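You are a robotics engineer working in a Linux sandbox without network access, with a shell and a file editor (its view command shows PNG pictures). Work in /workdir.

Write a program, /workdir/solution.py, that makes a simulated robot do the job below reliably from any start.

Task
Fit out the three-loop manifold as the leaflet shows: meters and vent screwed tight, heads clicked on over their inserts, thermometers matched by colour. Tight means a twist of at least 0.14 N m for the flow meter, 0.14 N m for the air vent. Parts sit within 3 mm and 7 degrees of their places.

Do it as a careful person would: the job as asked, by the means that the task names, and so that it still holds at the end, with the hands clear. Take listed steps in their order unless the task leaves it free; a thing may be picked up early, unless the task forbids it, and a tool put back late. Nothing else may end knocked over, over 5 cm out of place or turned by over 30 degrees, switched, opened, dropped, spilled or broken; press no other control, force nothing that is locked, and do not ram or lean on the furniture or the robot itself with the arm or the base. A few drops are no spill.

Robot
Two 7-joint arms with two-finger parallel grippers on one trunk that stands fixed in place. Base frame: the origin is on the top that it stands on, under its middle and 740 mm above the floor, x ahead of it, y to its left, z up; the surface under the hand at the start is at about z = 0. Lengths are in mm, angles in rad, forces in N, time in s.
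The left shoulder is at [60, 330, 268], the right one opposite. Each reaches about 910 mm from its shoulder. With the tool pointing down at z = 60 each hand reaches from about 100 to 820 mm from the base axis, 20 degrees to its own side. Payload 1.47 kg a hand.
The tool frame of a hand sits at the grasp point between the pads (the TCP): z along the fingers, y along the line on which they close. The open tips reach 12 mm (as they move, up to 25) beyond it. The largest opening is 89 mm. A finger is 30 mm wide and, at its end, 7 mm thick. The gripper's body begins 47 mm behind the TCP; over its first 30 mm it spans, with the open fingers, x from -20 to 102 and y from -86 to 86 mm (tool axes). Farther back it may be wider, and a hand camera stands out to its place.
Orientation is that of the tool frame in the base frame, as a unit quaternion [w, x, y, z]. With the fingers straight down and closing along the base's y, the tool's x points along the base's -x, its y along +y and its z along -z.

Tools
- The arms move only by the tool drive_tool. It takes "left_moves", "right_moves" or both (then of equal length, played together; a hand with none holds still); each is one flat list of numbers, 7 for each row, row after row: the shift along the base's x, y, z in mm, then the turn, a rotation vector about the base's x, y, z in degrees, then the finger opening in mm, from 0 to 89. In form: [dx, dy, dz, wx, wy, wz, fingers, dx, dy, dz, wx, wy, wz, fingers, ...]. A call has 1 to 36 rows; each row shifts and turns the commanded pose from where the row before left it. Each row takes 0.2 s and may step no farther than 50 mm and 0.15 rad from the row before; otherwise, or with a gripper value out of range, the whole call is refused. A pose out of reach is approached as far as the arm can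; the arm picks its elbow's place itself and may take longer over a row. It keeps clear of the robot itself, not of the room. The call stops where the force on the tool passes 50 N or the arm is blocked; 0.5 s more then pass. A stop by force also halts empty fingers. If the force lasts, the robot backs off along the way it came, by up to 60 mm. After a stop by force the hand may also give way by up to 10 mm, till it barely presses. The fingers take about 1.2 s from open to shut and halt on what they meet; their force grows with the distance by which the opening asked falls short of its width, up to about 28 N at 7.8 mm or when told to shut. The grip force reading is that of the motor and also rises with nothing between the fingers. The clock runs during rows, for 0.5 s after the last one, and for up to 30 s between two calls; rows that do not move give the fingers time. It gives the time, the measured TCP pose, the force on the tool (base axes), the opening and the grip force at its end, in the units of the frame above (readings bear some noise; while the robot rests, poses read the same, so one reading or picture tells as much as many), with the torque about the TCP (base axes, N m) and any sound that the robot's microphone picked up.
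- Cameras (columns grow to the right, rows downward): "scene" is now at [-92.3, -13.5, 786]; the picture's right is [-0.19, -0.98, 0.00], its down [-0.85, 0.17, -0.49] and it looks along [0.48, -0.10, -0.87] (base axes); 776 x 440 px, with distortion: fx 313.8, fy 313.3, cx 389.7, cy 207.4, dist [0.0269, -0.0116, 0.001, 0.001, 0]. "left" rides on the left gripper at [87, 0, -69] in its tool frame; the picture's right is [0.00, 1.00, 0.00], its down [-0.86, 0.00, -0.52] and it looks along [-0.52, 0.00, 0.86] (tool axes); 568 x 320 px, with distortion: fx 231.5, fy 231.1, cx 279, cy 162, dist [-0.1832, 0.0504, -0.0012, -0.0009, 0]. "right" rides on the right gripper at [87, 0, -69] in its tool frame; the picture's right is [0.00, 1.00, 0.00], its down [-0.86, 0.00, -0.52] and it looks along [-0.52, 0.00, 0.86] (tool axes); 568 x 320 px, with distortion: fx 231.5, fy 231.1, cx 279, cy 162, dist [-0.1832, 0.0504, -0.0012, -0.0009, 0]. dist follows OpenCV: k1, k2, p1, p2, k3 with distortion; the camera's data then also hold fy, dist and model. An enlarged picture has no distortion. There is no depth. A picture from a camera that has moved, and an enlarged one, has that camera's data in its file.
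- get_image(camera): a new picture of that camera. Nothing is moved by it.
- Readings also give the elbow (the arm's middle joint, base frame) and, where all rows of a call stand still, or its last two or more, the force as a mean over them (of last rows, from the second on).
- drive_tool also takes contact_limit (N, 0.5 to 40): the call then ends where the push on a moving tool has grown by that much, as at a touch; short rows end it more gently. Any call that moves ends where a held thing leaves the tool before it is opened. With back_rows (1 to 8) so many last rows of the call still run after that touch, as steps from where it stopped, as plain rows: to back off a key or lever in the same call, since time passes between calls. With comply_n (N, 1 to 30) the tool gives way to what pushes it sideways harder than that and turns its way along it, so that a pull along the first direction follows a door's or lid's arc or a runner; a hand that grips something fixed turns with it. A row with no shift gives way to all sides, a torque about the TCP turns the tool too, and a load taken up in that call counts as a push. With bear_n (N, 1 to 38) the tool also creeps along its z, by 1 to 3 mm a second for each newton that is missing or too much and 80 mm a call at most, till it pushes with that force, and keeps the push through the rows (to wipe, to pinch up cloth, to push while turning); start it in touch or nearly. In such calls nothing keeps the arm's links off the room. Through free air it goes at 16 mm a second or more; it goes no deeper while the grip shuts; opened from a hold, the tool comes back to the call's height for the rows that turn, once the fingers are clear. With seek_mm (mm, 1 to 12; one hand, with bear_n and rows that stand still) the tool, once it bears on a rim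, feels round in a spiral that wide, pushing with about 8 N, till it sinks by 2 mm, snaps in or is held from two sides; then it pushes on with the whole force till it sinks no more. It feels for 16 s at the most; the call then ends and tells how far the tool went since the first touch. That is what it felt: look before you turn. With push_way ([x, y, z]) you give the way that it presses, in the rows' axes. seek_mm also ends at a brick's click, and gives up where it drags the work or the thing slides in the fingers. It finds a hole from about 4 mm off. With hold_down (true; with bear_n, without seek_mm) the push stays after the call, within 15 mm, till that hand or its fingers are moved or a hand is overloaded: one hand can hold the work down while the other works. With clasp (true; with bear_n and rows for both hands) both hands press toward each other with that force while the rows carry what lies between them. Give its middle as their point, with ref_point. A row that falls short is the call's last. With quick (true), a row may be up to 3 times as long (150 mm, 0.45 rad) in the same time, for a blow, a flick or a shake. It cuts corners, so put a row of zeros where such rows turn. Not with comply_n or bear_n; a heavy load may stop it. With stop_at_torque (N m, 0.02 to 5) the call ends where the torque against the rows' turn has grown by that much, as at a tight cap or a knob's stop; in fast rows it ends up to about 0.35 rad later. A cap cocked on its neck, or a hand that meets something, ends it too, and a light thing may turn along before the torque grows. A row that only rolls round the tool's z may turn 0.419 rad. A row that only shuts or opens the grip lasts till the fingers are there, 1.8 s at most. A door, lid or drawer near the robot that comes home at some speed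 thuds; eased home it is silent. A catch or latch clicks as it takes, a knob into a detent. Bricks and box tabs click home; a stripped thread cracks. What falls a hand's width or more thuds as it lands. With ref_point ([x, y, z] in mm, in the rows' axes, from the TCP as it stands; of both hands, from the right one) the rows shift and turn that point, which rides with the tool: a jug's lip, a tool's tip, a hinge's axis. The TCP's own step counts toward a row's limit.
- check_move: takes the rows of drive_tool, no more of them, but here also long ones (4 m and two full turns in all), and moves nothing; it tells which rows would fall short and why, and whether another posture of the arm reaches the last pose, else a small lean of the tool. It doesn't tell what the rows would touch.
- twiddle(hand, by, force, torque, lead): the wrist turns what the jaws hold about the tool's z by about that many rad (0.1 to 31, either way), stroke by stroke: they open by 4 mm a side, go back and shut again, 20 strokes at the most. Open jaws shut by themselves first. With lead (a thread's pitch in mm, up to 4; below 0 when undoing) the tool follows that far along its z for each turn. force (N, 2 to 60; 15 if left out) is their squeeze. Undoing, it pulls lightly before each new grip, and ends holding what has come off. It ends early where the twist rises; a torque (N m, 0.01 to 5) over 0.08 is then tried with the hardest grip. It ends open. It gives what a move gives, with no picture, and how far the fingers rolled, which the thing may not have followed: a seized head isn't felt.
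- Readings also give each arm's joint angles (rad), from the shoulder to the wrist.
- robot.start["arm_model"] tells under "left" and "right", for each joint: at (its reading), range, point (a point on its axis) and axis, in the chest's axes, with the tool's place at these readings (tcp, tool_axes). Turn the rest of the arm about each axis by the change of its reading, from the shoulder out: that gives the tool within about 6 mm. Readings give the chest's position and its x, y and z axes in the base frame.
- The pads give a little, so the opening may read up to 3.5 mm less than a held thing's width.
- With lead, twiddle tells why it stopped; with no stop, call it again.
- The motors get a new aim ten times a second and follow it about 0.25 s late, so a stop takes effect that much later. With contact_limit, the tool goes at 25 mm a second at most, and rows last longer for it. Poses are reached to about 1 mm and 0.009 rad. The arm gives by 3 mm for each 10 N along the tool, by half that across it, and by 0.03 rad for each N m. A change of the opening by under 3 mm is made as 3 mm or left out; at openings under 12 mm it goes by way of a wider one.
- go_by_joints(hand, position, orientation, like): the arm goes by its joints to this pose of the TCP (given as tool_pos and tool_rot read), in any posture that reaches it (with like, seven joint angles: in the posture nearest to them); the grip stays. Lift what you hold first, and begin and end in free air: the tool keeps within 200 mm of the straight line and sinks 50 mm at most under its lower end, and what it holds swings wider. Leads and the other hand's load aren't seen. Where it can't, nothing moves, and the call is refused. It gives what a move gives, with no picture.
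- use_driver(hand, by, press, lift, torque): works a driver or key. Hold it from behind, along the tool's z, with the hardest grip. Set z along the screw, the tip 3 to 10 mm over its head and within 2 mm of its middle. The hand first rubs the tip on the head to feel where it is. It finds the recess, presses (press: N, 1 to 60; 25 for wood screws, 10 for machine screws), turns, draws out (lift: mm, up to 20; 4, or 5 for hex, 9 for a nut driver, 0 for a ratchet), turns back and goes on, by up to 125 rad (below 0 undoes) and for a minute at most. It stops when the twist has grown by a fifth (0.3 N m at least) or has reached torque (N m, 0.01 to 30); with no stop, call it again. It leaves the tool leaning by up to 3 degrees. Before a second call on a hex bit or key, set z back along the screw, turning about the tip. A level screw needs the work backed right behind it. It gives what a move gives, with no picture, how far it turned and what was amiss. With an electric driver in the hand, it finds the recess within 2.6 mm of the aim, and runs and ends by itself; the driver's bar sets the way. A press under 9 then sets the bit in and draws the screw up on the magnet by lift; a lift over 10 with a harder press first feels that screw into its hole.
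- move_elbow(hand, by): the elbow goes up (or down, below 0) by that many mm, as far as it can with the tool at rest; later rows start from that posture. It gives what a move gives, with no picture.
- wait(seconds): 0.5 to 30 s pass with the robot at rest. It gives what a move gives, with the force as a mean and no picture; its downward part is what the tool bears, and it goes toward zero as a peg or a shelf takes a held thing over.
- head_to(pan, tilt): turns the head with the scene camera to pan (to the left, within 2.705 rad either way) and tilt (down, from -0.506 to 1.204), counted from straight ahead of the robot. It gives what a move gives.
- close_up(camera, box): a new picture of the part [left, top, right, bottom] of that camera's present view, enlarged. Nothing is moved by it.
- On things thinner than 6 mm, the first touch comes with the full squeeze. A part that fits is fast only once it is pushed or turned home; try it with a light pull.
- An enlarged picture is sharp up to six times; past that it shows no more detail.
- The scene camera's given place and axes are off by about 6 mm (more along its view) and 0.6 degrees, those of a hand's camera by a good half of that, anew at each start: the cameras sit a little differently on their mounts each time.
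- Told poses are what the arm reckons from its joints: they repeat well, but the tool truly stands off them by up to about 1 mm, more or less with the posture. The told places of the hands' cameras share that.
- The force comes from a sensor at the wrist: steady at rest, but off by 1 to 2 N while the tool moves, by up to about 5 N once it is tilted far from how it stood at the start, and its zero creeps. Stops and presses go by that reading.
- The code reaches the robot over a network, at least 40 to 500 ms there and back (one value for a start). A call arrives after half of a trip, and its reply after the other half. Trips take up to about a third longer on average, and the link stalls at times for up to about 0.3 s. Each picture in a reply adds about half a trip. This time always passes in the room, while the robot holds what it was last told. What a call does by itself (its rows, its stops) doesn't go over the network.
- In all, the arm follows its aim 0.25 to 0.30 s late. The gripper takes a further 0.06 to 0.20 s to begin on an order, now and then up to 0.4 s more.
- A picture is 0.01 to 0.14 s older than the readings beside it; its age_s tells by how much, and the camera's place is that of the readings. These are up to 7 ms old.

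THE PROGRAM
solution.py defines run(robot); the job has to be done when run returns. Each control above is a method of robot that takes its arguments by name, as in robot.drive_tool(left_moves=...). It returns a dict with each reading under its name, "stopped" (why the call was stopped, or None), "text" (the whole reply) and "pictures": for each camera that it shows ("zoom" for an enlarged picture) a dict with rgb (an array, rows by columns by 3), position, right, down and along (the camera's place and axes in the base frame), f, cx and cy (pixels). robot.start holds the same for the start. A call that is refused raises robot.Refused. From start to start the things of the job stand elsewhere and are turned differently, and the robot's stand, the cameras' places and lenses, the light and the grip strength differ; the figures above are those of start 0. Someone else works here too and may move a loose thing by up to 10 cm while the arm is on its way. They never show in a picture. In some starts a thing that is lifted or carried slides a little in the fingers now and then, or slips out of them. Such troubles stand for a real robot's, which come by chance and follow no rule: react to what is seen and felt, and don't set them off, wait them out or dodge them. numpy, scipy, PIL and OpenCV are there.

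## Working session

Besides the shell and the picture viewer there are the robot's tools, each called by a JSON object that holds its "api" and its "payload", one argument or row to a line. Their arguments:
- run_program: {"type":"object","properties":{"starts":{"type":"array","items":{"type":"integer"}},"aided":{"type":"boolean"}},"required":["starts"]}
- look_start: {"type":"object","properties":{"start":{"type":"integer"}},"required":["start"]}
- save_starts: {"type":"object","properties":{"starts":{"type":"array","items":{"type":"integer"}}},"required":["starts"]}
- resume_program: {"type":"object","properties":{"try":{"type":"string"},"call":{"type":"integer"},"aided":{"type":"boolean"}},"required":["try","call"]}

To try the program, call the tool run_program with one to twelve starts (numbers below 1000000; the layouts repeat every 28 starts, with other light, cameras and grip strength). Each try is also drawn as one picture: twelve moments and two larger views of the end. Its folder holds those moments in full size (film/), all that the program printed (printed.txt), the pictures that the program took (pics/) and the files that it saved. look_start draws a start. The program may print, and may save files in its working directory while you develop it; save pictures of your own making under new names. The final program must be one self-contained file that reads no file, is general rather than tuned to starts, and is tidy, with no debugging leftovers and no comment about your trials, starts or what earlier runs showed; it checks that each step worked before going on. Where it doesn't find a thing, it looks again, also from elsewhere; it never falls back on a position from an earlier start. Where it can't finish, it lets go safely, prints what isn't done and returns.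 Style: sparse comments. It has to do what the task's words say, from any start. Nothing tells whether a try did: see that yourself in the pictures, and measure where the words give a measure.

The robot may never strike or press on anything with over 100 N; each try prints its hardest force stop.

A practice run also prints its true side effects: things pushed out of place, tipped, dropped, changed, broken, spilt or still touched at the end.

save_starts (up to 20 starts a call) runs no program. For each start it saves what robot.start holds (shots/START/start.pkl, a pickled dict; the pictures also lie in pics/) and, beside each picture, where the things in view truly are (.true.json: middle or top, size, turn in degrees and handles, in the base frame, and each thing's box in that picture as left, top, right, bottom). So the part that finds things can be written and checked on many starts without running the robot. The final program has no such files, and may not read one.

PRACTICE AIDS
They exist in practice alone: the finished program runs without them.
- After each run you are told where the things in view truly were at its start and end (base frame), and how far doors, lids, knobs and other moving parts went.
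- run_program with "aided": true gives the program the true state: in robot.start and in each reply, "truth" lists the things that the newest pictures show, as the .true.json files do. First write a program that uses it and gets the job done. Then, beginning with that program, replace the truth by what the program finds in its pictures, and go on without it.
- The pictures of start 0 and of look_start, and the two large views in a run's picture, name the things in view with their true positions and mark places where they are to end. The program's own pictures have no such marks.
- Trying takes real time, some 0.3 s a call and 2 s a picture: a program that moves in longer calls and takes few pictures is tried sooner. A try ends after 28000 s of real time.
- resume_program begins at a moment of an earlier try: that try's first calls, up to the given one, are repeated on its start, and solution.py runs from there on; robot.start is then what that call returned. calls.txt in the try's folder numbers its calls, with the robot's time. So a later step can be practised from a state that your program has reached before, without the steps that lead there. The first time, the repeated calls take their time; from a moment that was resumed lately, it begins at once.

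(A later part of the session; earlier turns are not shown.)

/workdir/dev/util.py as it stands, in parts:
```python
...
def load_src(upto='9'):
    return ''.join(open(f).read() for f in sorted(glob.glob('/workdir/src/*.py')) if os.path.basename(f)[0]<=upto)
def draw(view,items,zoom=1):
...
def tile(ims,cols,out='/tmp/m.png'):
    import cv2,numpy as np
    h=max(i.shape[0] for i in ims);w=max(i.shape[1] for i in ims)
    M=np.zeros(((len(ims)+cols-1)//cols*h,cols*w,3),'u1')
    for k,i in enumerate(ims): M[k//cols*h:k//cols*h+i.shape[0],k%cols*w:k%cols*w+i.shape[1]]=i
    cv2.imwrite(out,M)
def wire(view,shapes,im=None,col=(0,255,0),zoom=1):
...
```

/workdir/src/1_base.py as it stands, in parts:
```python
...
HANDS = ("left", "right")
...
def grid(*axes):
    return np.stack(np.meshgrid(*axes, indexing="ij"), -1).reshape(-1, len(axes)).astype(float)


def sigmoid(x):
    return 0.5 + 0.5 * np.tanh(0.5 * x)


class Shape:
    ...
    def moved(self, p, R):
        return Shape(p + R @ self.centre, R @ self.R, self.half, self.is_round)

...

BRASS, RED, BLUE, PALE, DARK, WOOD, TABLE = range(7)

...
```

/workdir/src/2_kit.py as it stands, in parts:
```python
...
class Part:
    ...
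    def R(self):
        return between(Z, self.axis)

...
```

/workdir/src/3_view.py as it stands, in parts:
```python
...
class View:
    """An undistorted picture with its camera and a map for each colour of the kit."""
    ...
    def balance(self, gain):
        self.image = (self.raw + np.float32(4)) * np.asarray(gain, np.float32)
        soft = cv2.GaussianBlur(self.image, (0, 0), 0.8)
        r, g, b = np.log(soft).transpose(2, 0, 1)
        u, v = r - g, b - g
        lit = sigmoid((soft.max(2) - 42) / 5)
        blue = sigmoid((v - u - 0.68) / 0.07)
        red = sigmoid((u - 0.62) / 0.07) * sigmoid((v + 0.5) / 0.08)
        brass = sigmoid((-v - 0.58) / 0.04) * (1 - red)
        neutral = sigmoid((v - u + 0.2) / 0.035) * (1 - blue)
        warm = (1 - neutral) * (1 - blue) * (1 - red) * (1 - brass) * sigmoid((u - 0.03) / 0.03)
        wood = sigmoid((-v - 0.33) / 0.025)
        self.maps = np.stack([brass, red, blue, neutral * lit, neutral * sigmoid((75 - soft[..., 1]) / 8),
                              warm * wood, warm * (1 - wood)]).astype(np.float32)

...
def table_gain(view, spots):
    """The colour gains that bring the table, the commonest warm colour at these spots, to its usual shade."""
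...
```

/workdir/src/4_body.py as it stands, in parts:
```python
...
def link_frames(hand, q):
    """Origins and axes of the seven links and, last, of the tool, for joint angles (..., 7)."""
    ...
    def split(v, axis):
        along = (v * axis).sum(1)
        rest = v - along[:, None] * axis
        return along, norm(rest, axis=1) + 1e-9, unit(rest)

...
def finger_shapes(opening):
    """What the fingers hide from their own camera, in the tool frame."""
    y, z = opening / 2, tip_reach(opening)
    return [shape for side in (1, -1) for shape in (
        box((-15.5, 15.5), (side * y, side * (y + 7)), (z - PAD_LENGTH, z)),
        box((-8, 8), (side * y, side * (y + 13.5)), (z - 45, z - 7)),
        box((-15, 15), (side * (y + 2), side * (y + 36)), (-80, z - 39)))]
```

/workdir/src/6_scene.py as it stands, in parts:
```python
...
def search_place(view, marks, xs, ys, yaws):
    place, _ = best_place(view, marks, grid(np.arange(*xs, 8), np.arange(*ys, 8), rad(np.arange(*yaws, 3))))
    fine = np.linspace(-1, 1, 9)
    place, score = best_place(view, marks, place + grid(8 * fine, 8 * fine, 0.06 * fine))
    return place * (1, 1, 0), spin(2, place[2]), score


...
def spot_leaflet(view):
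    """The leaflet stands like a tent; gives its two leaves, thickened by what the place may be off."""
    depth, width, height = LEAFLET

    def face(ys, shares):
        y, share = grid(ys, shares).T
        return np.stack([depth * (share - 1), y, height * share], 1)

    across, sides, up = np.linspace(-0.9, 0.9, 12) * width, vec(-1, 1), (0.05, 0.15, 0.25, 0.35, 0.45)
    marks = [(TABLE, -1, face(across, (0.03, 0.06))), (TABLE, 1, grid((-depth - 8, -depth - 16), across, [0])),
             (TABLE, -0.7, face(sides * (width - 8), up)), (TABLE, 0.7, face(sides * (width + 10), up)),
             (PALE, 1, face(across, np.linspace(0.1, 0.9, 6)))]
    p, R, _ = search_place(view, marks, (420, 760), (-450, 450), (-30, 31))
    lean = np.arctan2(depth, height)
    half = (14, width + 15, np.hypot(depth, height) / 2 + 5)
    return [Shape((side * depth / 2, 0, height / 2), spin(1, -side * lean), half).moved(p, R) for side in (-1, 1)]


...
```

{"api": "run_program", "payload": {
  "starts": [0,1,2,3,5,8,12,17,19,21,23],
  "aided": true
}}

```text
start 0: the program ran to its end; ended at 108 s after 92 calls; force stops 0; side effects: none; picture: runs/019_start0/film.png
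truly, at the start (base frame, mm): valve insert middle [181.0, 126.0, 15.0], turned 15.0 degrees; valve insert middle [241.0, 62.0, 15.0], turned -57.0 degrees; valve insert middle [320.0, 108.0, 15.0], turned 39.0 degrees; blue thermometer middle [122.0, 124.0, 18.0], turned -131.0 degrees; red thermometer middle [370.0, 260.0, 22.0], turned -77.0 degrees; actuator head middle [407.0, -716.0, 20.0], turned -52.0 degrees; flow meter middle [131.0, -534.0, 14.0], turned 174.0 degrees; actuator head middle [245.0, -581.0, 20.0], turned -147.0 degrees; flow meter middle [250.0, -444.0, 14.0], turned 73.0 degrees; actuator head middle [371.0, -602.0, 20.0], turned 159.0 degrees; air vent middle [401.0, -533.0, 16.0], turned -87.0 degrees; manifold leaflet middle [593.0, -79.0, 133.0], turned -91.0 degrees; valve holder middle [347.0, 224.0, 12.0], turned -77.0 degrees; meter holder middle [298.0, -493.0, 12.0], turned -88.0 degrees
truly, at the end (base frame, mm): valve insert middle [181.0, 126.0, 15.0], turned 15.0 degrees; valve insert middle [241.0, 62.0, 15.0], turned -57.0 degrees; valve insert middle [320.0, 108.0, 15.0], turned 39.0 degrees; blue thermometer middle [122.0, 124.0, 18.0], turned -131.0 degrees; red thermometer middle [370.0, 260.0, 22.0], turned -77.0 degrees; actuator head middle [407.0, -716.0, 20.0], turned -52.0 degrees; flow meter middle [131.0, -534.0, 14.0], turned 174.0 degrees; actuator head middle [245.0, -581.0, 20.0], turned -147.0 degrees; flow meter middle [250.0, -444.0, 14.0], turned 73.0 degrees; actuator head middle [371.0, -602.0, 20.0], turned 159.0 degrees; flow meter middle [326.0, -492.0, 45.0], turned -88.0 degrees; air vent middle [401.0, -533.0, 16.0], turned -87.0 degrees
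ODD [-0.4 -0.  -0.   1.7 -0.1  1.4 -1.2] [-0.031, -0.035, -0.372, 1.723, -0.068, 1.447, -1.18]
ODD [ 0.2 -0.   1.1  2.1 -0.6  0.9  1.3] [0.433, -0.017, 0.897, 2.061, -0.581, 0.862, 1.314]
man [ 296. -190.    0.] [ 290.1 -194.4    0. ] 0.1 4.3 leaf [13.  5.] n 41 real 107

start 1: the program ran to its end; ended at 104 s after 89 calls; force stops 0; side effects: none; picture: runs/019_start1/film.png
truly, at the start (base frame, mm): valve insert middle [322.0, 417.0, 15.0], turned -115.0 degrees; valve insert middle [348.0, 350.0, 15.0], turned -177.0 degrees; blue thermometer middle [295.0, 559.0, 21.0], turned -48.0 degrees; red thermometer middle [362.0, 519.0, 22.0], turned -94.0 degrees; actuator head middle [386.0, -298.0, 27.0], turned -114.0 degrees; flow meter middle [212.0, -92.0, 17.0], turned -66.0 degrees; actuator head middle [290.0, -270.0, 27.0], turned -95.0 degrees; flow meter middle [278.0, -154.0, 14.0], turned -100.0 degrees; actuator head middle [182.0, -282.0, 20.0], turned 31.0 degrees; flow meter middle [339.0, -111.0, 14.0], turned -64.0 degrees; air vent middle [427.0, -100.0, 16.0], turned -154.0 degrees; manifold leaflet middle [596.0, 179.0, 133.0], turned -75.0 degrees; staple carton middle [570.0, 600.0, 35.0], turned -78.0 degrees; valve holder middle [330.0, 491.0, 12.0], turned -94.0 degrees; meter holder middle [310.0, -195.0, 12.0], turned -90.0 degrees
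truly, at the end (base frame, mm): valve insert middle [322.0, 417.0, 15.0], turned -115.0 degrees; valve insert middle [348.0, 350.0, 15.0], turned -177.0 degrees; blue thermometer middle [295.0, 559.0, 21.0], turned -48.0 degrees; red thermometer middle [362.0, 519.0, 22.0], turned -94.0 degrees; actuator head middle [386.0, -298.0, 27.0], turned -114.0 degrees; flow meter middle [212.0, -92.0, 17.0], turned -66.0 degrees; actuator head middle [290.0, -270.0, 27.0], turned -95.0 degrees; flow meter middle [278.0, -154.0, 14.0], turned -100.0 degrees; actuator head middle [182.0, -282.0, 20.0], turned 31.0 degrees; flow meter middle [339.0, -111.0, 14.0], turned -64.0 degrees; air vent middle [427.0, -100.0, 16.0], turned -154.0 degrees
near the right camera cannot be aimed at [ 182. -282.   20.]
man [280. 106.   0.] [291.2 104.1   0. ] 0.3 4.7 leaf [-6.  5.] n 40 real 102

start 2: the program ran to its end; ended at 128 s after 90 calls; force stops 0; side effects: none; picture: runs/019_start2/film.png
truly, at the start (base frame, mm): valve insert middle [359.0, 382.0, 15.0], turned 48.0 degrees; valve insert middle [433.0, 382.0, 15.0], turned -176.0 degrees; blue thermometer middle [262.0, 572.0, 20.0], turned -37.0 degrees; red thermometer middle [431.0, 538.0, 18.0], turned 1.0 degrees; actuator head middle [401.0, -252.0, 27.0], turned -116.0 degrees; flow meter middle [61.0, -228.0, 14.0], turned -154.0 degrees; actuator head middle [326.0, -326.0, 27.0], turned -63.0 degrees; flow meter middle [119.0, -113.0, 14.0], turned -118.0 degrees; actuator head middle [185.0, -306.0, 20.0], turned -141.0 degrees; flow meter middle [170.0, -138.0, 14.0], turned 121.0 degrees; air vent middle [399.0, -95.0, 16.0], turned -111.0 degrees; valve holder middle [211.0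, 498.0, 12.0], turned -124.0 degrees; manifold leaflet middle [586.0, 254.0, 133.0], turned -96.0 degrees; staple carton middle [570.0, 600.0, 35.0], turned -78.0 degrees; meter holder middle [193.0, -181.0, 12.0], turned -67.0 degrees
truly, at the end (base frame, mm): valve insert middle [359.0, 382.0, 15.0], turned 48.0 degrees; valve insert middle [433.0, 382.0, 15.0], turned -176.0 degrees; blue thermometer middle [262.0, 572.0, 20.0], turned -37.0 degrees; red thermometer middle [431.0, 538.0, 18.0], turned 1.0 degrees; actuator head middle [401.0, -252.0, 27.0], turned -116.0 degrees; flow meter middle [61.0, -228.0, 14.0], turned -154.0 degrees; actuator head middle [326.0, -326.0, 27.0], turned -63.0 degrees; flow meter middle [119.0, -113.0, 14.0], turned -118.0 degrees; actuator head middle [185.0, -306.0, 20.0], turned -141.0 degrees; flow meter middle [170.0, -138.0, 14.0], turned 121.0 degrees; air vent middle [399.0, -95.0, 16.0], turned -111.0 degrees; valve holder middle [211.0, 498.0, 12.0], turned -124.0 degrees
near the right camera cannot be aimed at [ 185. -306.   20.]
near the right camera cannot be aimed at [  61. -228.   14.]
man [284.  94.   0.] [289.9 104.6   0. ] -0.1 4.1 leaf [-126. -146.] n 38 real 116

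start 3: the program ran to its end; ended at 141 s after 91 calls; force stops 0; side effects: none; picture: runs/019_start3/film.png
truly, at the start (base frame, mm): valve insert middle [67.0, 96.0, 12.0], turned -33.0 degrees; valve insert middle [178.0, 77.0, 27.0], turned -95.0 degrees; valve insert middle [305.0, 42.0, 15.0], turned -59.0 degrees; blue thermometer middle [311.0, 230.0, 18.0], turned 151.0 degrees; red thermometer middle [305.0, 162.0, 20.0], turned 86.0 degrees; actuator head middle [364.0, -688.0, 20.0], turned 85.0 degrees; flow meter middle [132.0, -529.0, 13.0], turned 126.0 degrees; actuator head middle [188.0, -632.0, 20.0], turned 175.0 degrees; flow meter middle [226.0, -501.0, 14.0], turned 82.0 degrees; actuator head middle [289.0, -661.0, 20.0], turned 70.0 degrees; flow meter middle [323.0, -589.0, 14.0], turned 85.0 degrees; air vent middle [337.0, -489.0, 16.0], turned -173.0 degrees; manifold leaflet middle [500.0, -147.0, 133.0], turned -86.0 degrees; meter holder middle [260.0, -545.0, 12.0], turned -90.0 degrees; valve holder middle [181.0, 113.0, 12.0], turned -95.0 degrees
truly, at the end (base frame, mm): valve insert middle [67.0, 96.0, 12.0], turned -33.0 degrees; valve insert middle [178.0, 77.0, 27.0], turned -95.0 degrees; valve insert middle [305.0, 42.0, 15.0], turned -59.0 degrees; blue thermometer middle [311.0, 230.0, 18.0], turned 151.0 degrees; red thermometer middle [305.0, 162.0, 20.0], turned 86.0 degrees; actuator head middle [364.0, -688.0, 20.0], turned 85.0 degrees; flow meter middle [132.0, -529.0, 13.0], turned 126.0 degrees; actuator head middle [188.0, -632.0, 20.0], turned 175.0 degrees; flow meter middle [226.0, -501.0, 14.0], turned 82.0 degrees; actuator head middle [289.0, -661.0, 20.0], turned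 70.0 degrees; flow meter middle [323.0, -589.0, 14.0], turned 85.0 degrees; air vent middle [337.0, -489.0, 16.0], turned -173.0 degrees
cal the left camera cannot be aimed at [ 242. -238.   85.]
cal the left camera cannot be aimed at [ 242. -238.   85.]
cal the left camera cannot be aimed at [ 242. -238.   85.]
man [ 242. -248.    0.] [ 240.  -244.5    0. ] 0.0 4.0 leaf [ 6. -3.] n 38 real 127

start 5: the program ran to its end; ended at 143 s after 92 calls; force stops 0; side effects: none; picture: runs/019_start5/film.png
truly, at the start (base frame, mm): valve insert middle [173.0, 73.0, 15.0], turned 113.0 degrees; valve insert middle [265.0, 62.0, 15.0], turned -110.0 degrees; valve insert middle [324.0, 31.0, 15.0], turned 74.0 degrees; blue thermometer middle [102.0, 31.0, 18.0], turned -9.0 degrees; red thermometer middle [238.0, 231.0, 18.0], turned -20.0 degrees; actuator head middle [297.0, -755.0, 20.0], turned 68.0 degrees; flow meter middle [71.0, -507.0, 14.0], turned 173.0 degrees; actuator head middle [213.0, -730.0, 20.0], turned 142.0 degrees; flow meter middle [197.0, -441.0, 14.0], turned -96.0 degrees; actuator head middle [111.0, -652.0, 20.0], turned -3.0 degrees; flow meter middle [270.0, -628.0, 14.0], turned -86.0 degrees; air vent middle [316.0, -689.0, 16.0], turned 38.0 degrees; manifold leaflet middle [498.0, -109.0, 133.0], turned -81.0 degrees; staple carton middle [520.0, 250.0, 35.0], turned -78.0 degrees; meter holder middle [270.0, -491.0, 12.0], turned -97.0 degrees; valve holder middle [240.0, 150.0, 12.0], turned -90.0 degrees
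truly, at the end (base frame, mm): valve insert middle [173.0, 73.0, 15.0], turned 113.0 degrees; valve insert middle [265.0, 62.0, 15.0], turned -110.0 degrees; valve insert middle [324.0, 31.0, 15.0], turned 74.0 degrees; blue thermometer middle [102.0, 31.0, 18.0], turned -9.0 degrees; red thermometer middle [238.0, 231.0, 18.0], turned -20.0 degrees; actuator head middle [297.0, -755.0, 20.0], turned 68.0 degrees; flow meter middle [71.0, -507.0, 14.0], turned 173.0 degrees; actuator head middle [213.0, -730.0, 20.0], turned 142.0 degrees; flow meter middle [197.0, -441.0, 14.0], turned -96.0 degrees; actuator head middle [111.0, -652.0, 20.0], turned -3.0 degrees; flow meter middle [270.0, -628.0, 14.0], turned -86.0 degrees; air vent middle [316.0, -689.0, 16.0], turned 38.0 degrees
cal the left camera cannot be aimed at [ 236. -238.   85.]
cal the left camera cannot be aimed at [ 236. -238.   85.]
cal the left camera cannot be aimed at [ 236. -238.   85.]
man [ 236. -248.    0.] [ 239.3 -244.6    0. ] 0.4 4.2 leaf [-28. 493.] n 38 real 129

start 8: the program ran to its end; ended at 98 s after 88 calls; force stops 0; side effects: none; picture: runs/019_start8/film.png
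truly, at the start (base frame, mm): valve insert middle [172.0, 203.0, 15.0], turned -62.0 degrees; valve insert middle [285.0, 104.0, 11.0], turned 180.0 degrees; valve insert middle [367.0, 116.0, 15.0], turned -145.0 degrees; blue thermometer middle [240.0, 230.0, 22.0], turned -90.0 degrees; red thermometer middle [446.0, 248.0, 18.0], turned 169.0 degrees; actuator head middle [391.0, -572.0, 20.0], turned -62.0 degrees; flow meter middle [167.0, -568.0, 14.0], turned 67.0 degrees; actuator head middle [320.0, -643.0, 20.0], turned -2.0 degrees; flow meter middle [152.0, -391.0, 13.0], turned -94.0 degrees; actuator head middle [122.0, -645.0, 20.0], turned -168.0 degrees; flow meter middle [213.0, -410.0, 13.0], turned -162.0 degrees; air vent middle [360.0, -404.0, 16.0], turned -81.0 degrees; manifold leaflet middle [626.0, -84.0, 133.0], turned -94.0 degrees; valve holder middle [290.0, 200.0, 12.0], turned -90.0 degrees; meter holder middle [203.0, -448.0, 12.0], turned -102.0 degrees
truly, at the end (base frame, mm): valve insert middle [172.0, 203.0, 15.0], turned -62.0 degrees; valve insert middle [285.0, 104.0, 11.0], turned 180.0 degrees; valve insert middle [367.0, 116.0, 15.0], turned -145.0 degrees; blue thermometer middle [240.0, 230.0, 22.0], turned -90.0 degrees; red thermometer middle [446.0, 248.0, 18.0], turned 169.0 degrees; actuator head middle [391.0, -572.0, 20.0], turned -62.0 degrees; flow meter middle [167.0, -568.0, 14.0], turned 67.0 degrees; actuator head middle [320.0, -643.0, 20.0], turned -2.0 degrees; flow meter middle [152.0, -391.0, 13.0], turned -94.0 degrees; actuator head middle [122.0, -645.0, 20.0], turned -168.0 degrees; flow meter middle [213.0, -410.0, 13.0], turned -162.0 degrees; air vent middle [360.0, -404.0, 16.0],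 turned -81.0 degrees
ODD [-0.4 -0.  -0.   1.7 -0.1  1.5 -1.2] [-0.042, -0.038, -0.358, 1.709, -0.07, 1.464, -1.173]
ODD [ 0.1 -0.   1.2  2.1 -0.6  0.9  1.3] [0.384, -0.016, 0.958, 2.061, -0.585, 0.855, 1.318]
near the right camera cannot be aimed at [ 152. -391.   13.]
man [ 290. -194.    0.] [ 290.1 -194.3    0. ] -0.0 4.3 leaf [8. 0.] n 39 real 102

start 12: the program ran to its end; ended at 112 s after 90 calls; force stops 0; side effects: none; picture: runs/019_start12/film.png
truly, at the start (base frame, mm): valve insert middle [305.0, 462.0, 27.0], turned -90.0 degrees; valve insert middle [382.0, 400.0, 15.0], turned -15.0 degrees; red thermometer middle [351.0, 581.0, 18.0], turned -7.0 degrees; actuator head middle [396.0, -268.0, 27.0], turned -51.0 degrees; flow meter middle [184.0, -140.0, 14.0], turned -87.0 degrees; actuator head middle [277.0, -268.0, 20.0], turned -158.0 degrees; flow meter middle [291.0, -114.0, 13.0], turned -3.0 degrees; actuator head middle [134.0, -228.0, 20.0], turned 71.0 degrees; flow meter middle [332.0, -167.0, 45.0], turned -88.0 degrees; air vent middle [377.0, -124.0, 16.0], turned -92.0 degrees; manifold leaflet middle [605.0, 99.0, 133.0], turned -88.0 degrees; valve holder middle [304.0, 498.0, 12.0], turned -90.0 degrees; staple carton middle [570.0, 600.0, 35.0], turned -78.0 degrees; meter holder middle [304.0, -168.0, 12.0], turned -88.0 degrees
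truly, at the end (base frame, mm): valve insert middle [305.0, 462.0, 27.0], turned -90.0 degrees; valve insert middle [382.0, 400.0, 15.0], turned -15.0 degrees; red thermometer middle [351.0, 581.0, 18.0], turned -7.0 degrees; actuator head middle [396.0, -268.0, 27.0], turned -51.0 degrees; flow meter middle [184.0, -140.0, 14.0], turned -87.0 degrees; actuator head middle [277.0, -268.0, 20.0], turned -158.0 degrees; flow meter middle [291.0, -114.0, 13.0], turned -3.0 degrees; actuator head middle [134.0, -228.0, 20.0], turned 71.0 degrees; flow meter middle [332.0, -167.0, 45.0], turned -88.0 degrees; air vent middle [377.0, -124.0, 16.0], turned -92.0 degrees
near the right camera cannot be aimed at [ 134. -228.   20.]
man [276.  98.   0.] [289.2 105.5   0. ] -0.0 3.9 leaf [-1.  1.] n 40 real 107

start 17: the program ran to its end; ended at 110 s after 93 calls; force stops 0; side effects: none; picture: runs/019_start17/film.png
truly, at the start (base frame, mm): valve insert middle [287.0, 363.0, 15.0], turned 41.0 degrees; valve insert middle [409.0, 446.0, 15.0], turned 50.0 degrees; blue thermometer middle [228.0, 549.0, 20.0], turned -176.0 degrees; red thermometer middle [424.0, 542.0, 18.0], turned 57.0 degrees; actuator head middle [385.0, -338.0, 20.0], turned 155.0 degrees; flow meter middle [207.0, -143.0, 14.0], turned 80.0 degrees; actuator head middle [307.0, -423.0, 20.0], turned 94.0 degrees; flow meter middle [268.0, -190.0, 45.0], turned -79.0 degrees; actuator head middle [240.0, -315.0, 20.0], turned -69.0 degrees; flow meter middle [327.0, -179.0, 45.0], turned -79.0 degrees; air vent middle [359.0, -125.0, 28.0], turned 24.0 degrees; manifold leaflet middle [541.0, 17.0, 133.0], turned -89.0 degrees; valve holder middle [290.0, 450.0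, 12.0], turned -90.0 degrees; staple carton middle [570.0, 550.0, 35.0], turned -78.0 degrees; meter holder middle [299.0, -184.0, 12.0], turned -79.0 degrees
truly, at the end (base frame, mm): valve insert middle [287.0, 363.0, 15.0], turned 41.0 degrees; valve insert middle [409.0, 446.0, 15.0], turned 50.0 degrees; blue thermometer middle [228.0, 549.0, 20.0], turned -176.0 degrees; red thermometer middle [424.0, 542.0, 18.0], turned 57.0 degrees; actuator head middle [385.0, -338.0, 20.0], turned 155.0 degrees; flow meter middle [207.0, -143.0, 14.0], turned 80.0 degrees; actuator head middle [307.0, -423.0, 20.0], turned 94.0 degrees; flow meter middle [268.0, -190.0, 45.0], turned -79.0 degrees; actuator head middle [240.0, -315.0, 20.0], turned -69.0 degrees; flow meter middle [327.0, -179.0, 45.0], turned -79.0 degrees; air vent middle [359.0, -125.0, 28.0], turned 24.0 degrees
ODD [ 0.5 -0.   0.1  1.9  0.3  1.7 -2.5] [0.124, -0.019, 0.438, 1.946, 0.328, 1.658, -2.541]
ODD [ 0.7  0.   0.4  1.5 -0.   1.6  2.3] [0.375, 0.038, 0.759, 1.511, -0.026, 1.6, 2.264]
man [286.  54.   0.] [289.7  54.7   0. ] 0.4 4.6 leaf [91. 25.] n 41 real 107

start 19: the program ran to its end; ended at 115 s after 93 calls; force stops 0; side effects: none; picture: runs/019_start19/film.png
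truly, at the start (base frame, mm): valve insert middle [199.0, 14.0, 15.0], turned 116.0 degrees; valve insert middle [222.0, 64.0, 15.0], turned -151.0 degrees; valve insert middle [237.0, -117.0, 27.0], turned -176.0 degrees; blue thermometer middle [127.0, 185.0, 22.0], turned -81.0 degrees; red thermometer middle [342.0, 181.0, 18.0], turned 164.0 degrees; actuator head middle [257.0, -707.0, 20.0], turned -66.0 degrees; flow meter middle [75.0, -522.0, 14.0], turned 120.0 degrees; actuator head middle [358.0, -622.0, 27.0], turned -67.0 degrees; flow meter middle [220.0, -484.0, 14.0], turned -138.0 degrees; actuator head middle [55.0, -619.0, 20.0], turned 97.0 degrees; flow meter middle [284.0, -595.0, 14.0], turned -81.0 degrees; air vent middle [333.0, -498.0, 16.0], turned -170.0 degrees; manifold leaflet middle [505.0, -143.0, 133.0], turned -94.0 degrees; staple carton middle [520.0, 250.0, 35.0], turned -78.0 degrees; meter holder middle [260.0, -545.0, 12.0], turned -90.0 degrees; valve holder middle [181.0, 163.0, 12.0], turned -81.0 degrees
truly, at the end (base frame, mm): valve insert middle [199.0, 14.0, 15.0], turned 116.0 degrees; valve insert middle [222.0, 64.0, 15.0], turned -151.0 degrees; valve insert middle [237.0, -117.0, 27.0], turned -176.0 degrees; blue thermometer middle [127.0, 185.0, 22.0], turned -81.0 degrees; red thermometer middle [342.0, 181.0, 18.0], turned 164.0 degrees; actuator head middle [257.0, -707.0, 20.0], turned -66.0 degrees; flow meter middle [75.0, -522.0, 14.0], turned 120.0 degrees; actuator head middle [358.0, -622.0, 27.0], turned -67.0 degrees; flow meter middle [220.0, -484.0, 14.0], turned -138.0 degrees; actuator head middle [55.0, -619.0, 20.0], turned 97.0 degrees; flow meter middle [284.0, -595.0, 14.0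], turned -81.0 degrees; air vent middle [333.0, -498.0, 16.0], turned -170.0 degrees
cal the left camera cannot be aimed at [ 250. -240.   85.]
cal the left camera cannot be aimed at [ 250. -240.   85.]
man [ 250. -250.    0.] [ 239.  -244.2    0. ] 0.1 4.3 leaf [11. -1.] n 39 real 116

start 21: the program ran to its end; ended at 118 s after 92 calls; force stops 0; side effects: none; picture: runs/019_start21/film.png
truly, at the start (base frame, mm): valve insert middle [159.0, 156.0, 15.0], turned 2.0 degrees; valve insert middle [314.0, 156.0, 27.0], turned -100.0 degrees; valve insert middle [438.0, 163.0, 11.0], turned -99.0 degrees; blue thermometer middle [34.0, 157.0, 18.0], turned -139.0 degrees; red thermometer middle [251.0, 337.0, 18.0], turned -155.0 degrees; actuator head middle [411.0, -590.0, 27.0], turned -101.0 degrees; flow meter middle [184.0, -435.0, 13.0], turned 0.0 degrees; actuator head middle [305.0, -563.0, 27.0], turned -85.0 degrees; flow meter middle [233.0, -445.0, 13.0], turned 144.0 degrees; actuator head middle [177.0, -612.0, 20.0], turned -55.0 degrees; flow meter middle [321.0, -392.0, 17.0], turned -122.0 degrees; air vent middle [393.0, -424.0, 16.0], turned -145.0 degrees; manifold leaflet middle [595.0, -47.0, 133.0], turned -75.0 degrees; valve holder middle [321.0, 191.0, 12.0], turned -100.0 degrees
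truly, at the end (base frame, mm): valve insert middle [159.0, 156.0, 15.0], turned 2.0 degrees; valve insert middle [314.0, 156.0, 27.0], turned -100.0 degrees; valve insert middle [438.0, 163.0, 11.0], turned -99.0 degrees; blue thermometer middle [34.0, 157.0, 18.0], turned -139.0 degrees; red thermometer middle [251.0, 337.0, 18.0], turned -155.0 degrees; actuator head middle [411.0, -590.0, 27.0], turned -101.0 degrees; flow meter middle [184.0, -435.0, 13.0], turned 0.0 degrees; actuator head middle [305.0, -563.0, 27.0], turned -85.0 degrees; flow meter middle [233.0, -445.0, 13.0], turned 144.0 degrees; actuator head middle [177.0, -612.0, 20.0], turned -55.0 degrees; flow meter middle [321.0, -392.0, 17.0], turned -122.0 degrees; air vent middle [393.0, -424.0, 16.0], turned -145.0 degrees
ODD [ 0.4 -0.   1.   2.1 -0.6  0.9  1.3] [0.553, -0.028, 0.796, 2.072, -0.571, 0.846, 1.304]
man [ 284. -194.    0.] [ 290.3 -195.3    0. ] -0.0 4.1 leaf [-135. -207.] n 41 real 114

start 23: the program ran to its end; ended at 134 s after 91 calls; force stops 0; side effects: none; picture: runs/019_start23/film.png
truly, at the start (base frame, mm): valve insert middle [259.0, 413.0, 15.0], turned -17.0 degrees; valve insert middle [304.0, 428.0, 15.0], turned 89.0 degrees; valve insert middle [404.0, 503.0, 15.0], turned 66.0 degrees; blue thermometer middle [263.0, 590.0, 20.0], turned -3.0 degrees; red thermometer middle [385.0, 632.0, 18.0], turned -92.0 degrees; actuator head middle [322.0, -262.0, 27.0], turned -96.0 degrees; flow meter middle [140.0, -237.0, 14.0], turned -168.0 degrees; actuator head middle [341.0, -356.0, 20.0], turned 23.0 degrees; flow meter middle [239.0, -189.0, 14.0], turned 82.0 degrees; actuator head middle [248.0, -362.0, 20.0], turned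 -109.0 degrees; flow meter middle [314.0, -99.0, 14.0], turned 85.0 degrees; air vent middle [382.0, -88.0, 29.0], turned 125.0 degrees; meter holder middle [280.0, -147.0, 12.0], turned -86.0 degrees; manifold leaflet middle [606.0, 173.0, 133.0], turned -81.0 degrees; valve holder middle [290.0, 500.0, 12.0], turned -90.0 degrees
truly, at the end (base frame, mm): valve insert middle [259.0, 413.0, 15.0], turned -17.0 degrees; valve insert middle [304.0, 428.0, 15.0], turned 89.0 degrees; valve insert middle [404.0, 503.0, 15.0], turned 66.0 degrees; blue thermometer middle [263.0, 590.0, 20.0], turned -3.0 degrees; red thermometer middle [385.0, 632.0, 18.0], turned -92.0 degrees; actuator head middle [322.0, -262.0, 27.0], turned -96.0 degrees; flow meter middle [140.0, -237.0, 14.0], turned -168.0 degrees; actuator head middle [341.0, -356.0, 20.0], turned 23.0 degrees; flow meter middle [239.0, -189.0, 14.0], turned 82.0 degrees; actuator head middle [248.0, -362.0, 20.0], turned -109.0 degrees; flow meter middle [314.0, -99.0, 14.0], turned 85.0 degrees; air vent middle [382.0, -88.0, 29.0], turned 125.0 degrees
near the right camera cannot be aimed at [ 140. -237.   14.]
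man [294. 100.   0.] [289.8 105.1   0. ] -0.2 4.7 leaf [-134.  -61.] n 40 real 122
```

```bash
cd /workdir
cat > dev/data.py <<'E'
import sys; sys.path.insert(0,'/workdir/dev')
from util import *
exec(load_src(os.environ.get('UPTO','9')))
DATA={int(d.split('start')[1]):d for d in sorted(glob.glob('/workdir/runs/01[89]_start*'))}
def load(s): return pickle.load(open(DATA[s]+'/log.pkl','rb'))
def scene_view(D):
    v=View(D['log'][0],'scene',(1,1,1),np.zeros(6)); v.balance(table_gain(v,grid(np.arange(60,450,15),np.arange(-450,450,15),[0]))); return v
def hand_views(D):
    out=[];G={}
    for h in HANDS:
        g=[]
        for P in D['log']:
            if P['cam']==h and P['tag']=='survey':
                v=View(P,h,(1,1,1),D['M'][h]); g.append(table_gain(v,grid(np.arange(60,450,15),np.arange(-750,750,15),[0])))
        G[h]=np.median(g,0)
    for P in D['log'][1:]:
        h=P['cam']; p,R=link_frames(h,P['q'][h])[7]
        v=View(P,h,G[h],D['M'][h],[s.moved(p,R) for s in finger_shapes(P['gap'][h])]); v.tag=P['tag']; v.P=P; out.append(v)
    return out
E
cat > /tmp/a.py <<'E'
exec(open('/workdir/dev/data.py').read())
ims=[]
for s in (2,5,17,21,23,9):
    D=load(s); v=scene_view(D); print(s,v.size,v.f)
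    ims.append(wire(v,spot_leaflet(v)))
tile(ims,2)
E
python3 /tmp/a.py
```

```text
2 [776. 443.] 300.5
5 [776. 443.] 303.2
17 [776. 443.] 359.0
21 [776. 443.] 357.5
23 [776. 443.] 359.6
9 [776. 443.] 391.8
```

View /tmp/m.png

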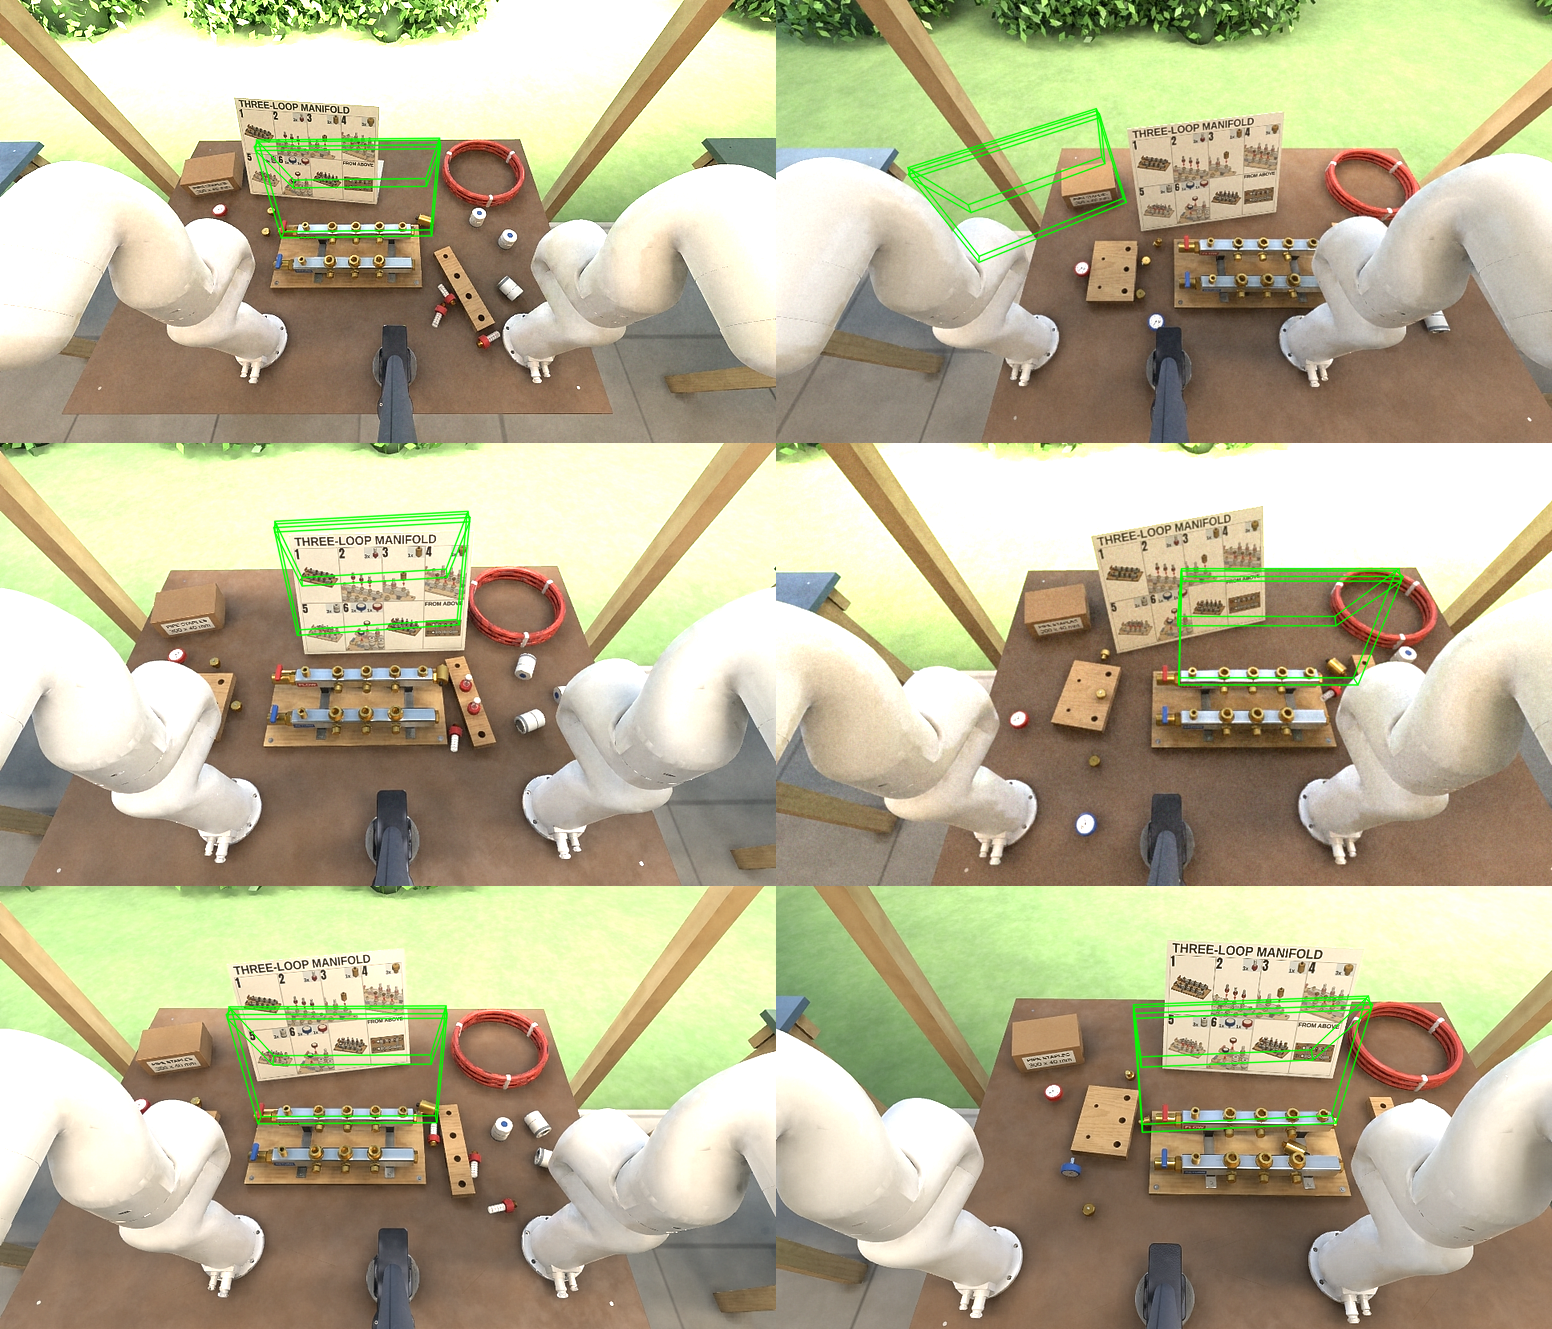

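```bash
cd /workdir && python3 - <<'E'
import re
p='src/1_base.py'; s=open(p).read()
s=s.replace("BRASS, RED, BLUE, PALE, DARK, WOOD, TABLE = range(7)","BRASS, RED, BLUE, PALE, DARK, WOOD, TABLE, PAPER = range(8)")
open(p,'w').write(s)
p='src/3_view.py'; s=open(p).read()
s=s.replace("""                              warm * wood, warm * (1 - wood)]).astype(np.float32)""","""                              warm * wood, warm * (1 - wood), paper]).astype(np.float32)""")
s=s.replace("""        self.maps = np.stack([brass,""","""        paper = sigmoid((soft[..., 2] - 108) / 8) * sigmoid((u + 0.05) / 0.02)
        self.maps = np.stack([brass,""")
open(p,'w').write(s)
p='src/6_scene.py'; s=open(p).read()
a=s.index("    marks = [(TABLE, -1, face(across"); b=s.index("    p, R, _ = search_place(view, marks, (420")
s=s[:a]+"""    inside = [face(across, (0.02, 0.05)), face(sides * (width - 7), up), face(across, np.linspace(0.1, 0.9, 6))]
    outside = [grid((-depth - 7, -depth - 14), across, [0]), face(sides * (width + 9), up)]
    marks = [(PAPER, 1, points) for points in inside] + [(PAPER, -1, points) for points in outside]
    marks.append((TABLE, 0.5, outside[0]))
"""+s[b:]
open(p,'w').write(s)
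E
cat > /tmp/a.py <<'E'
exec(open('/workdir/dev/data.py').read())
ims=[]
for s in DATA:
    D=load(s); v=scene_view(D); t0=time.time(); L=spot_leaflet(v)
    lt=[t for t in D['truth'] if 'leaflet' in t['name']][0]
    print(s,((L[0].centre+L[1].centre)/2-lt['centre'])[:2].round(), round(np.degrees(np.arctan2(-L[0].R[0,1],L[0].R[1,1]))-90-lt['yaw'],1),round(time.time()-t0,2))
    if s in (2,5,21,9): ims.append(np.repeat((v.maps[PAPER]*255).astype('u1')[...,None],3,2))
tile(ims,2)
E
python3 /tmp/a.py
```

```text
20 [19. 16.] 0.3 1.84
24 [ -8. -17.] -0.1 1.56
9 [ 6. -2.] -1.7 1.93
0 [7. 7.] -0.3 1.75
1 [-10.   3.] -0.9 1.66
12 [-7.  1.] 0.1 1.39
17 [5. 5.] 0.3 1.39
19 [13. -3.] 1.0 1.69
2 [  0. -14.] 0.9 1.8
21 [-3.  7.] 0.0 1.89
23 [12. -3.] -1.7 1.56
3 [12. -7.] -0.1 1.67
5 [ 4. -1.] 0.0 2.15
8 [2. 2.] -0.7 2.03
```

```bash
cd /workdir && cat > /tmp/a.py <<'E'
exec(open('/workdir/dev/data.py').read())
s=int(sys.argv[1]); D=load(s); V=hand_views(D)
tile([draw(v,[]) for v in V if v.tag==sys.argv[2]][:int(sys.argv[3])],3)
E
python3 /tmp/a.py 23 survey 9
```

```text
(no output)
```

View /tmp/m.png

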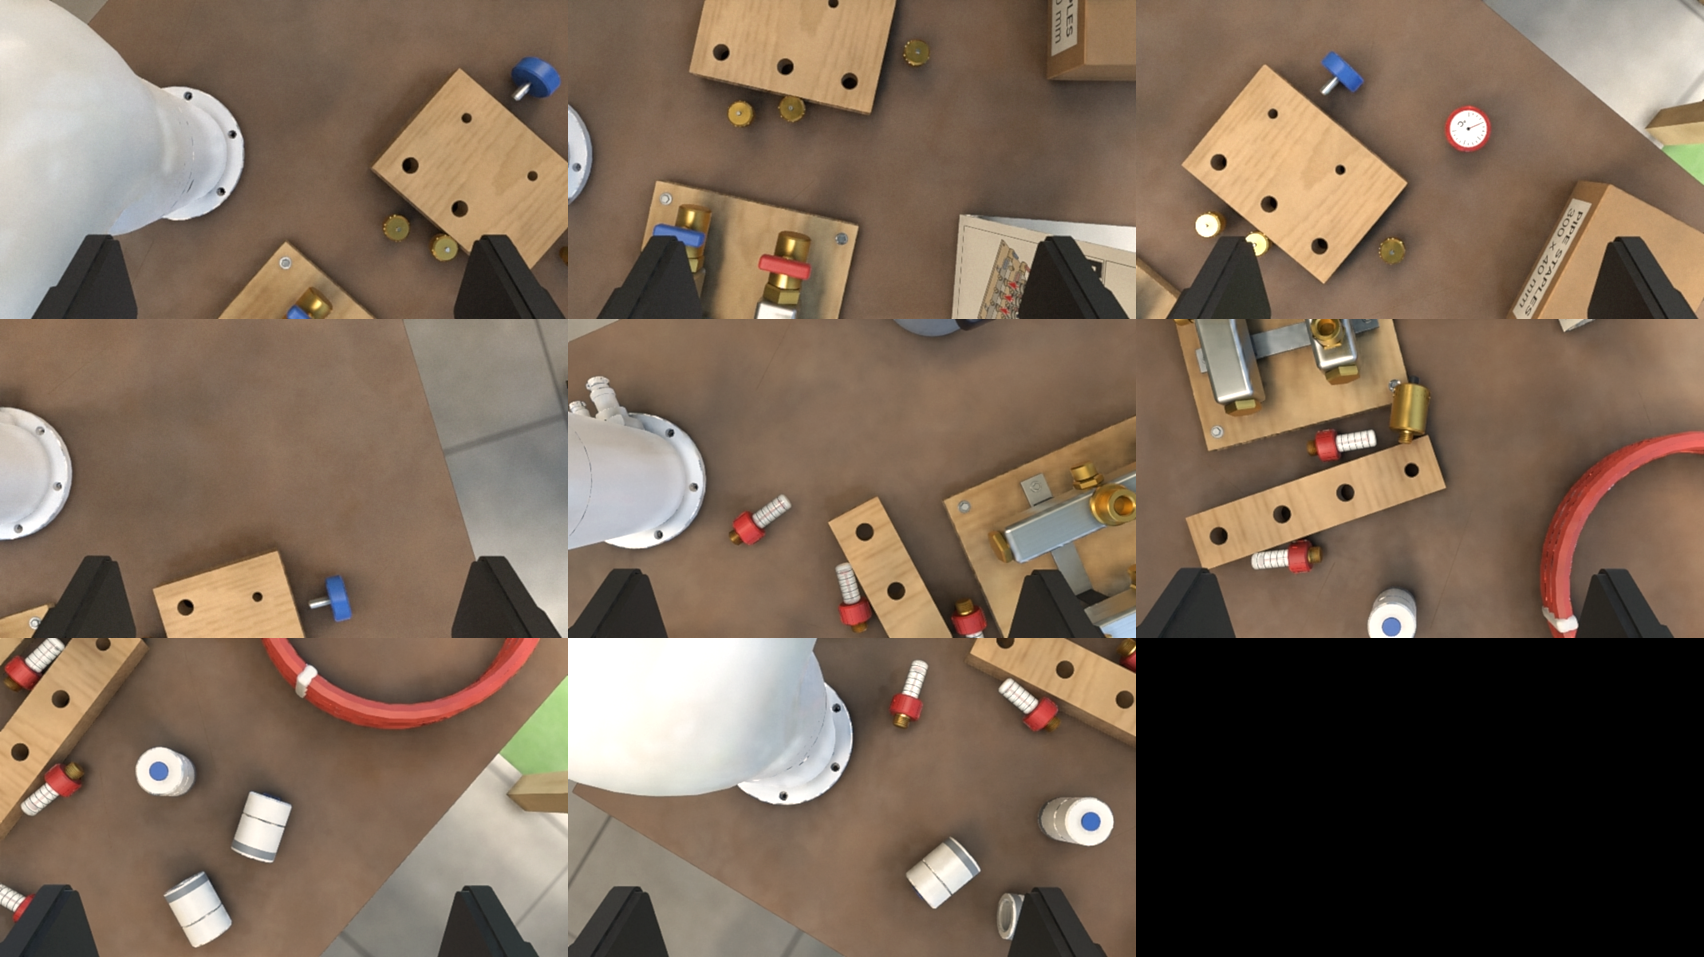

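```bash
cd /workdir && cat >> dev/data.py <<'E'
PAINT=np.array([(0,200,255),(0,0,255),(255,80,0),(255,255,255),(120,0,120),(60,130,60),(50,50,50)],float)
def labels(v): return np.clip(np.einsum('khw,kc->hwc',v.maps[:7],PAINT),0,255).astype('u1')
E
cat > /tmp/a.py <<'E'
exec(open('/workdir/dev/data.py').read())
ims=[]
for s,k in ((23,5),(21,1),(2,2),(9,5),(20,1),(17,6)):
    D=load(s); V=[v for v in hand_views(D) if v.tag=='survey']; v=V[k]
    ims+= [draw(v,[]),labels(v)]
tile([cv2.resize(i,None,fx=.75,fy=.75,interpolation=cv2.INTER_AREA) for i in ims],4)
E
python3 /tmp/a.py
```

```text
(no output)
```

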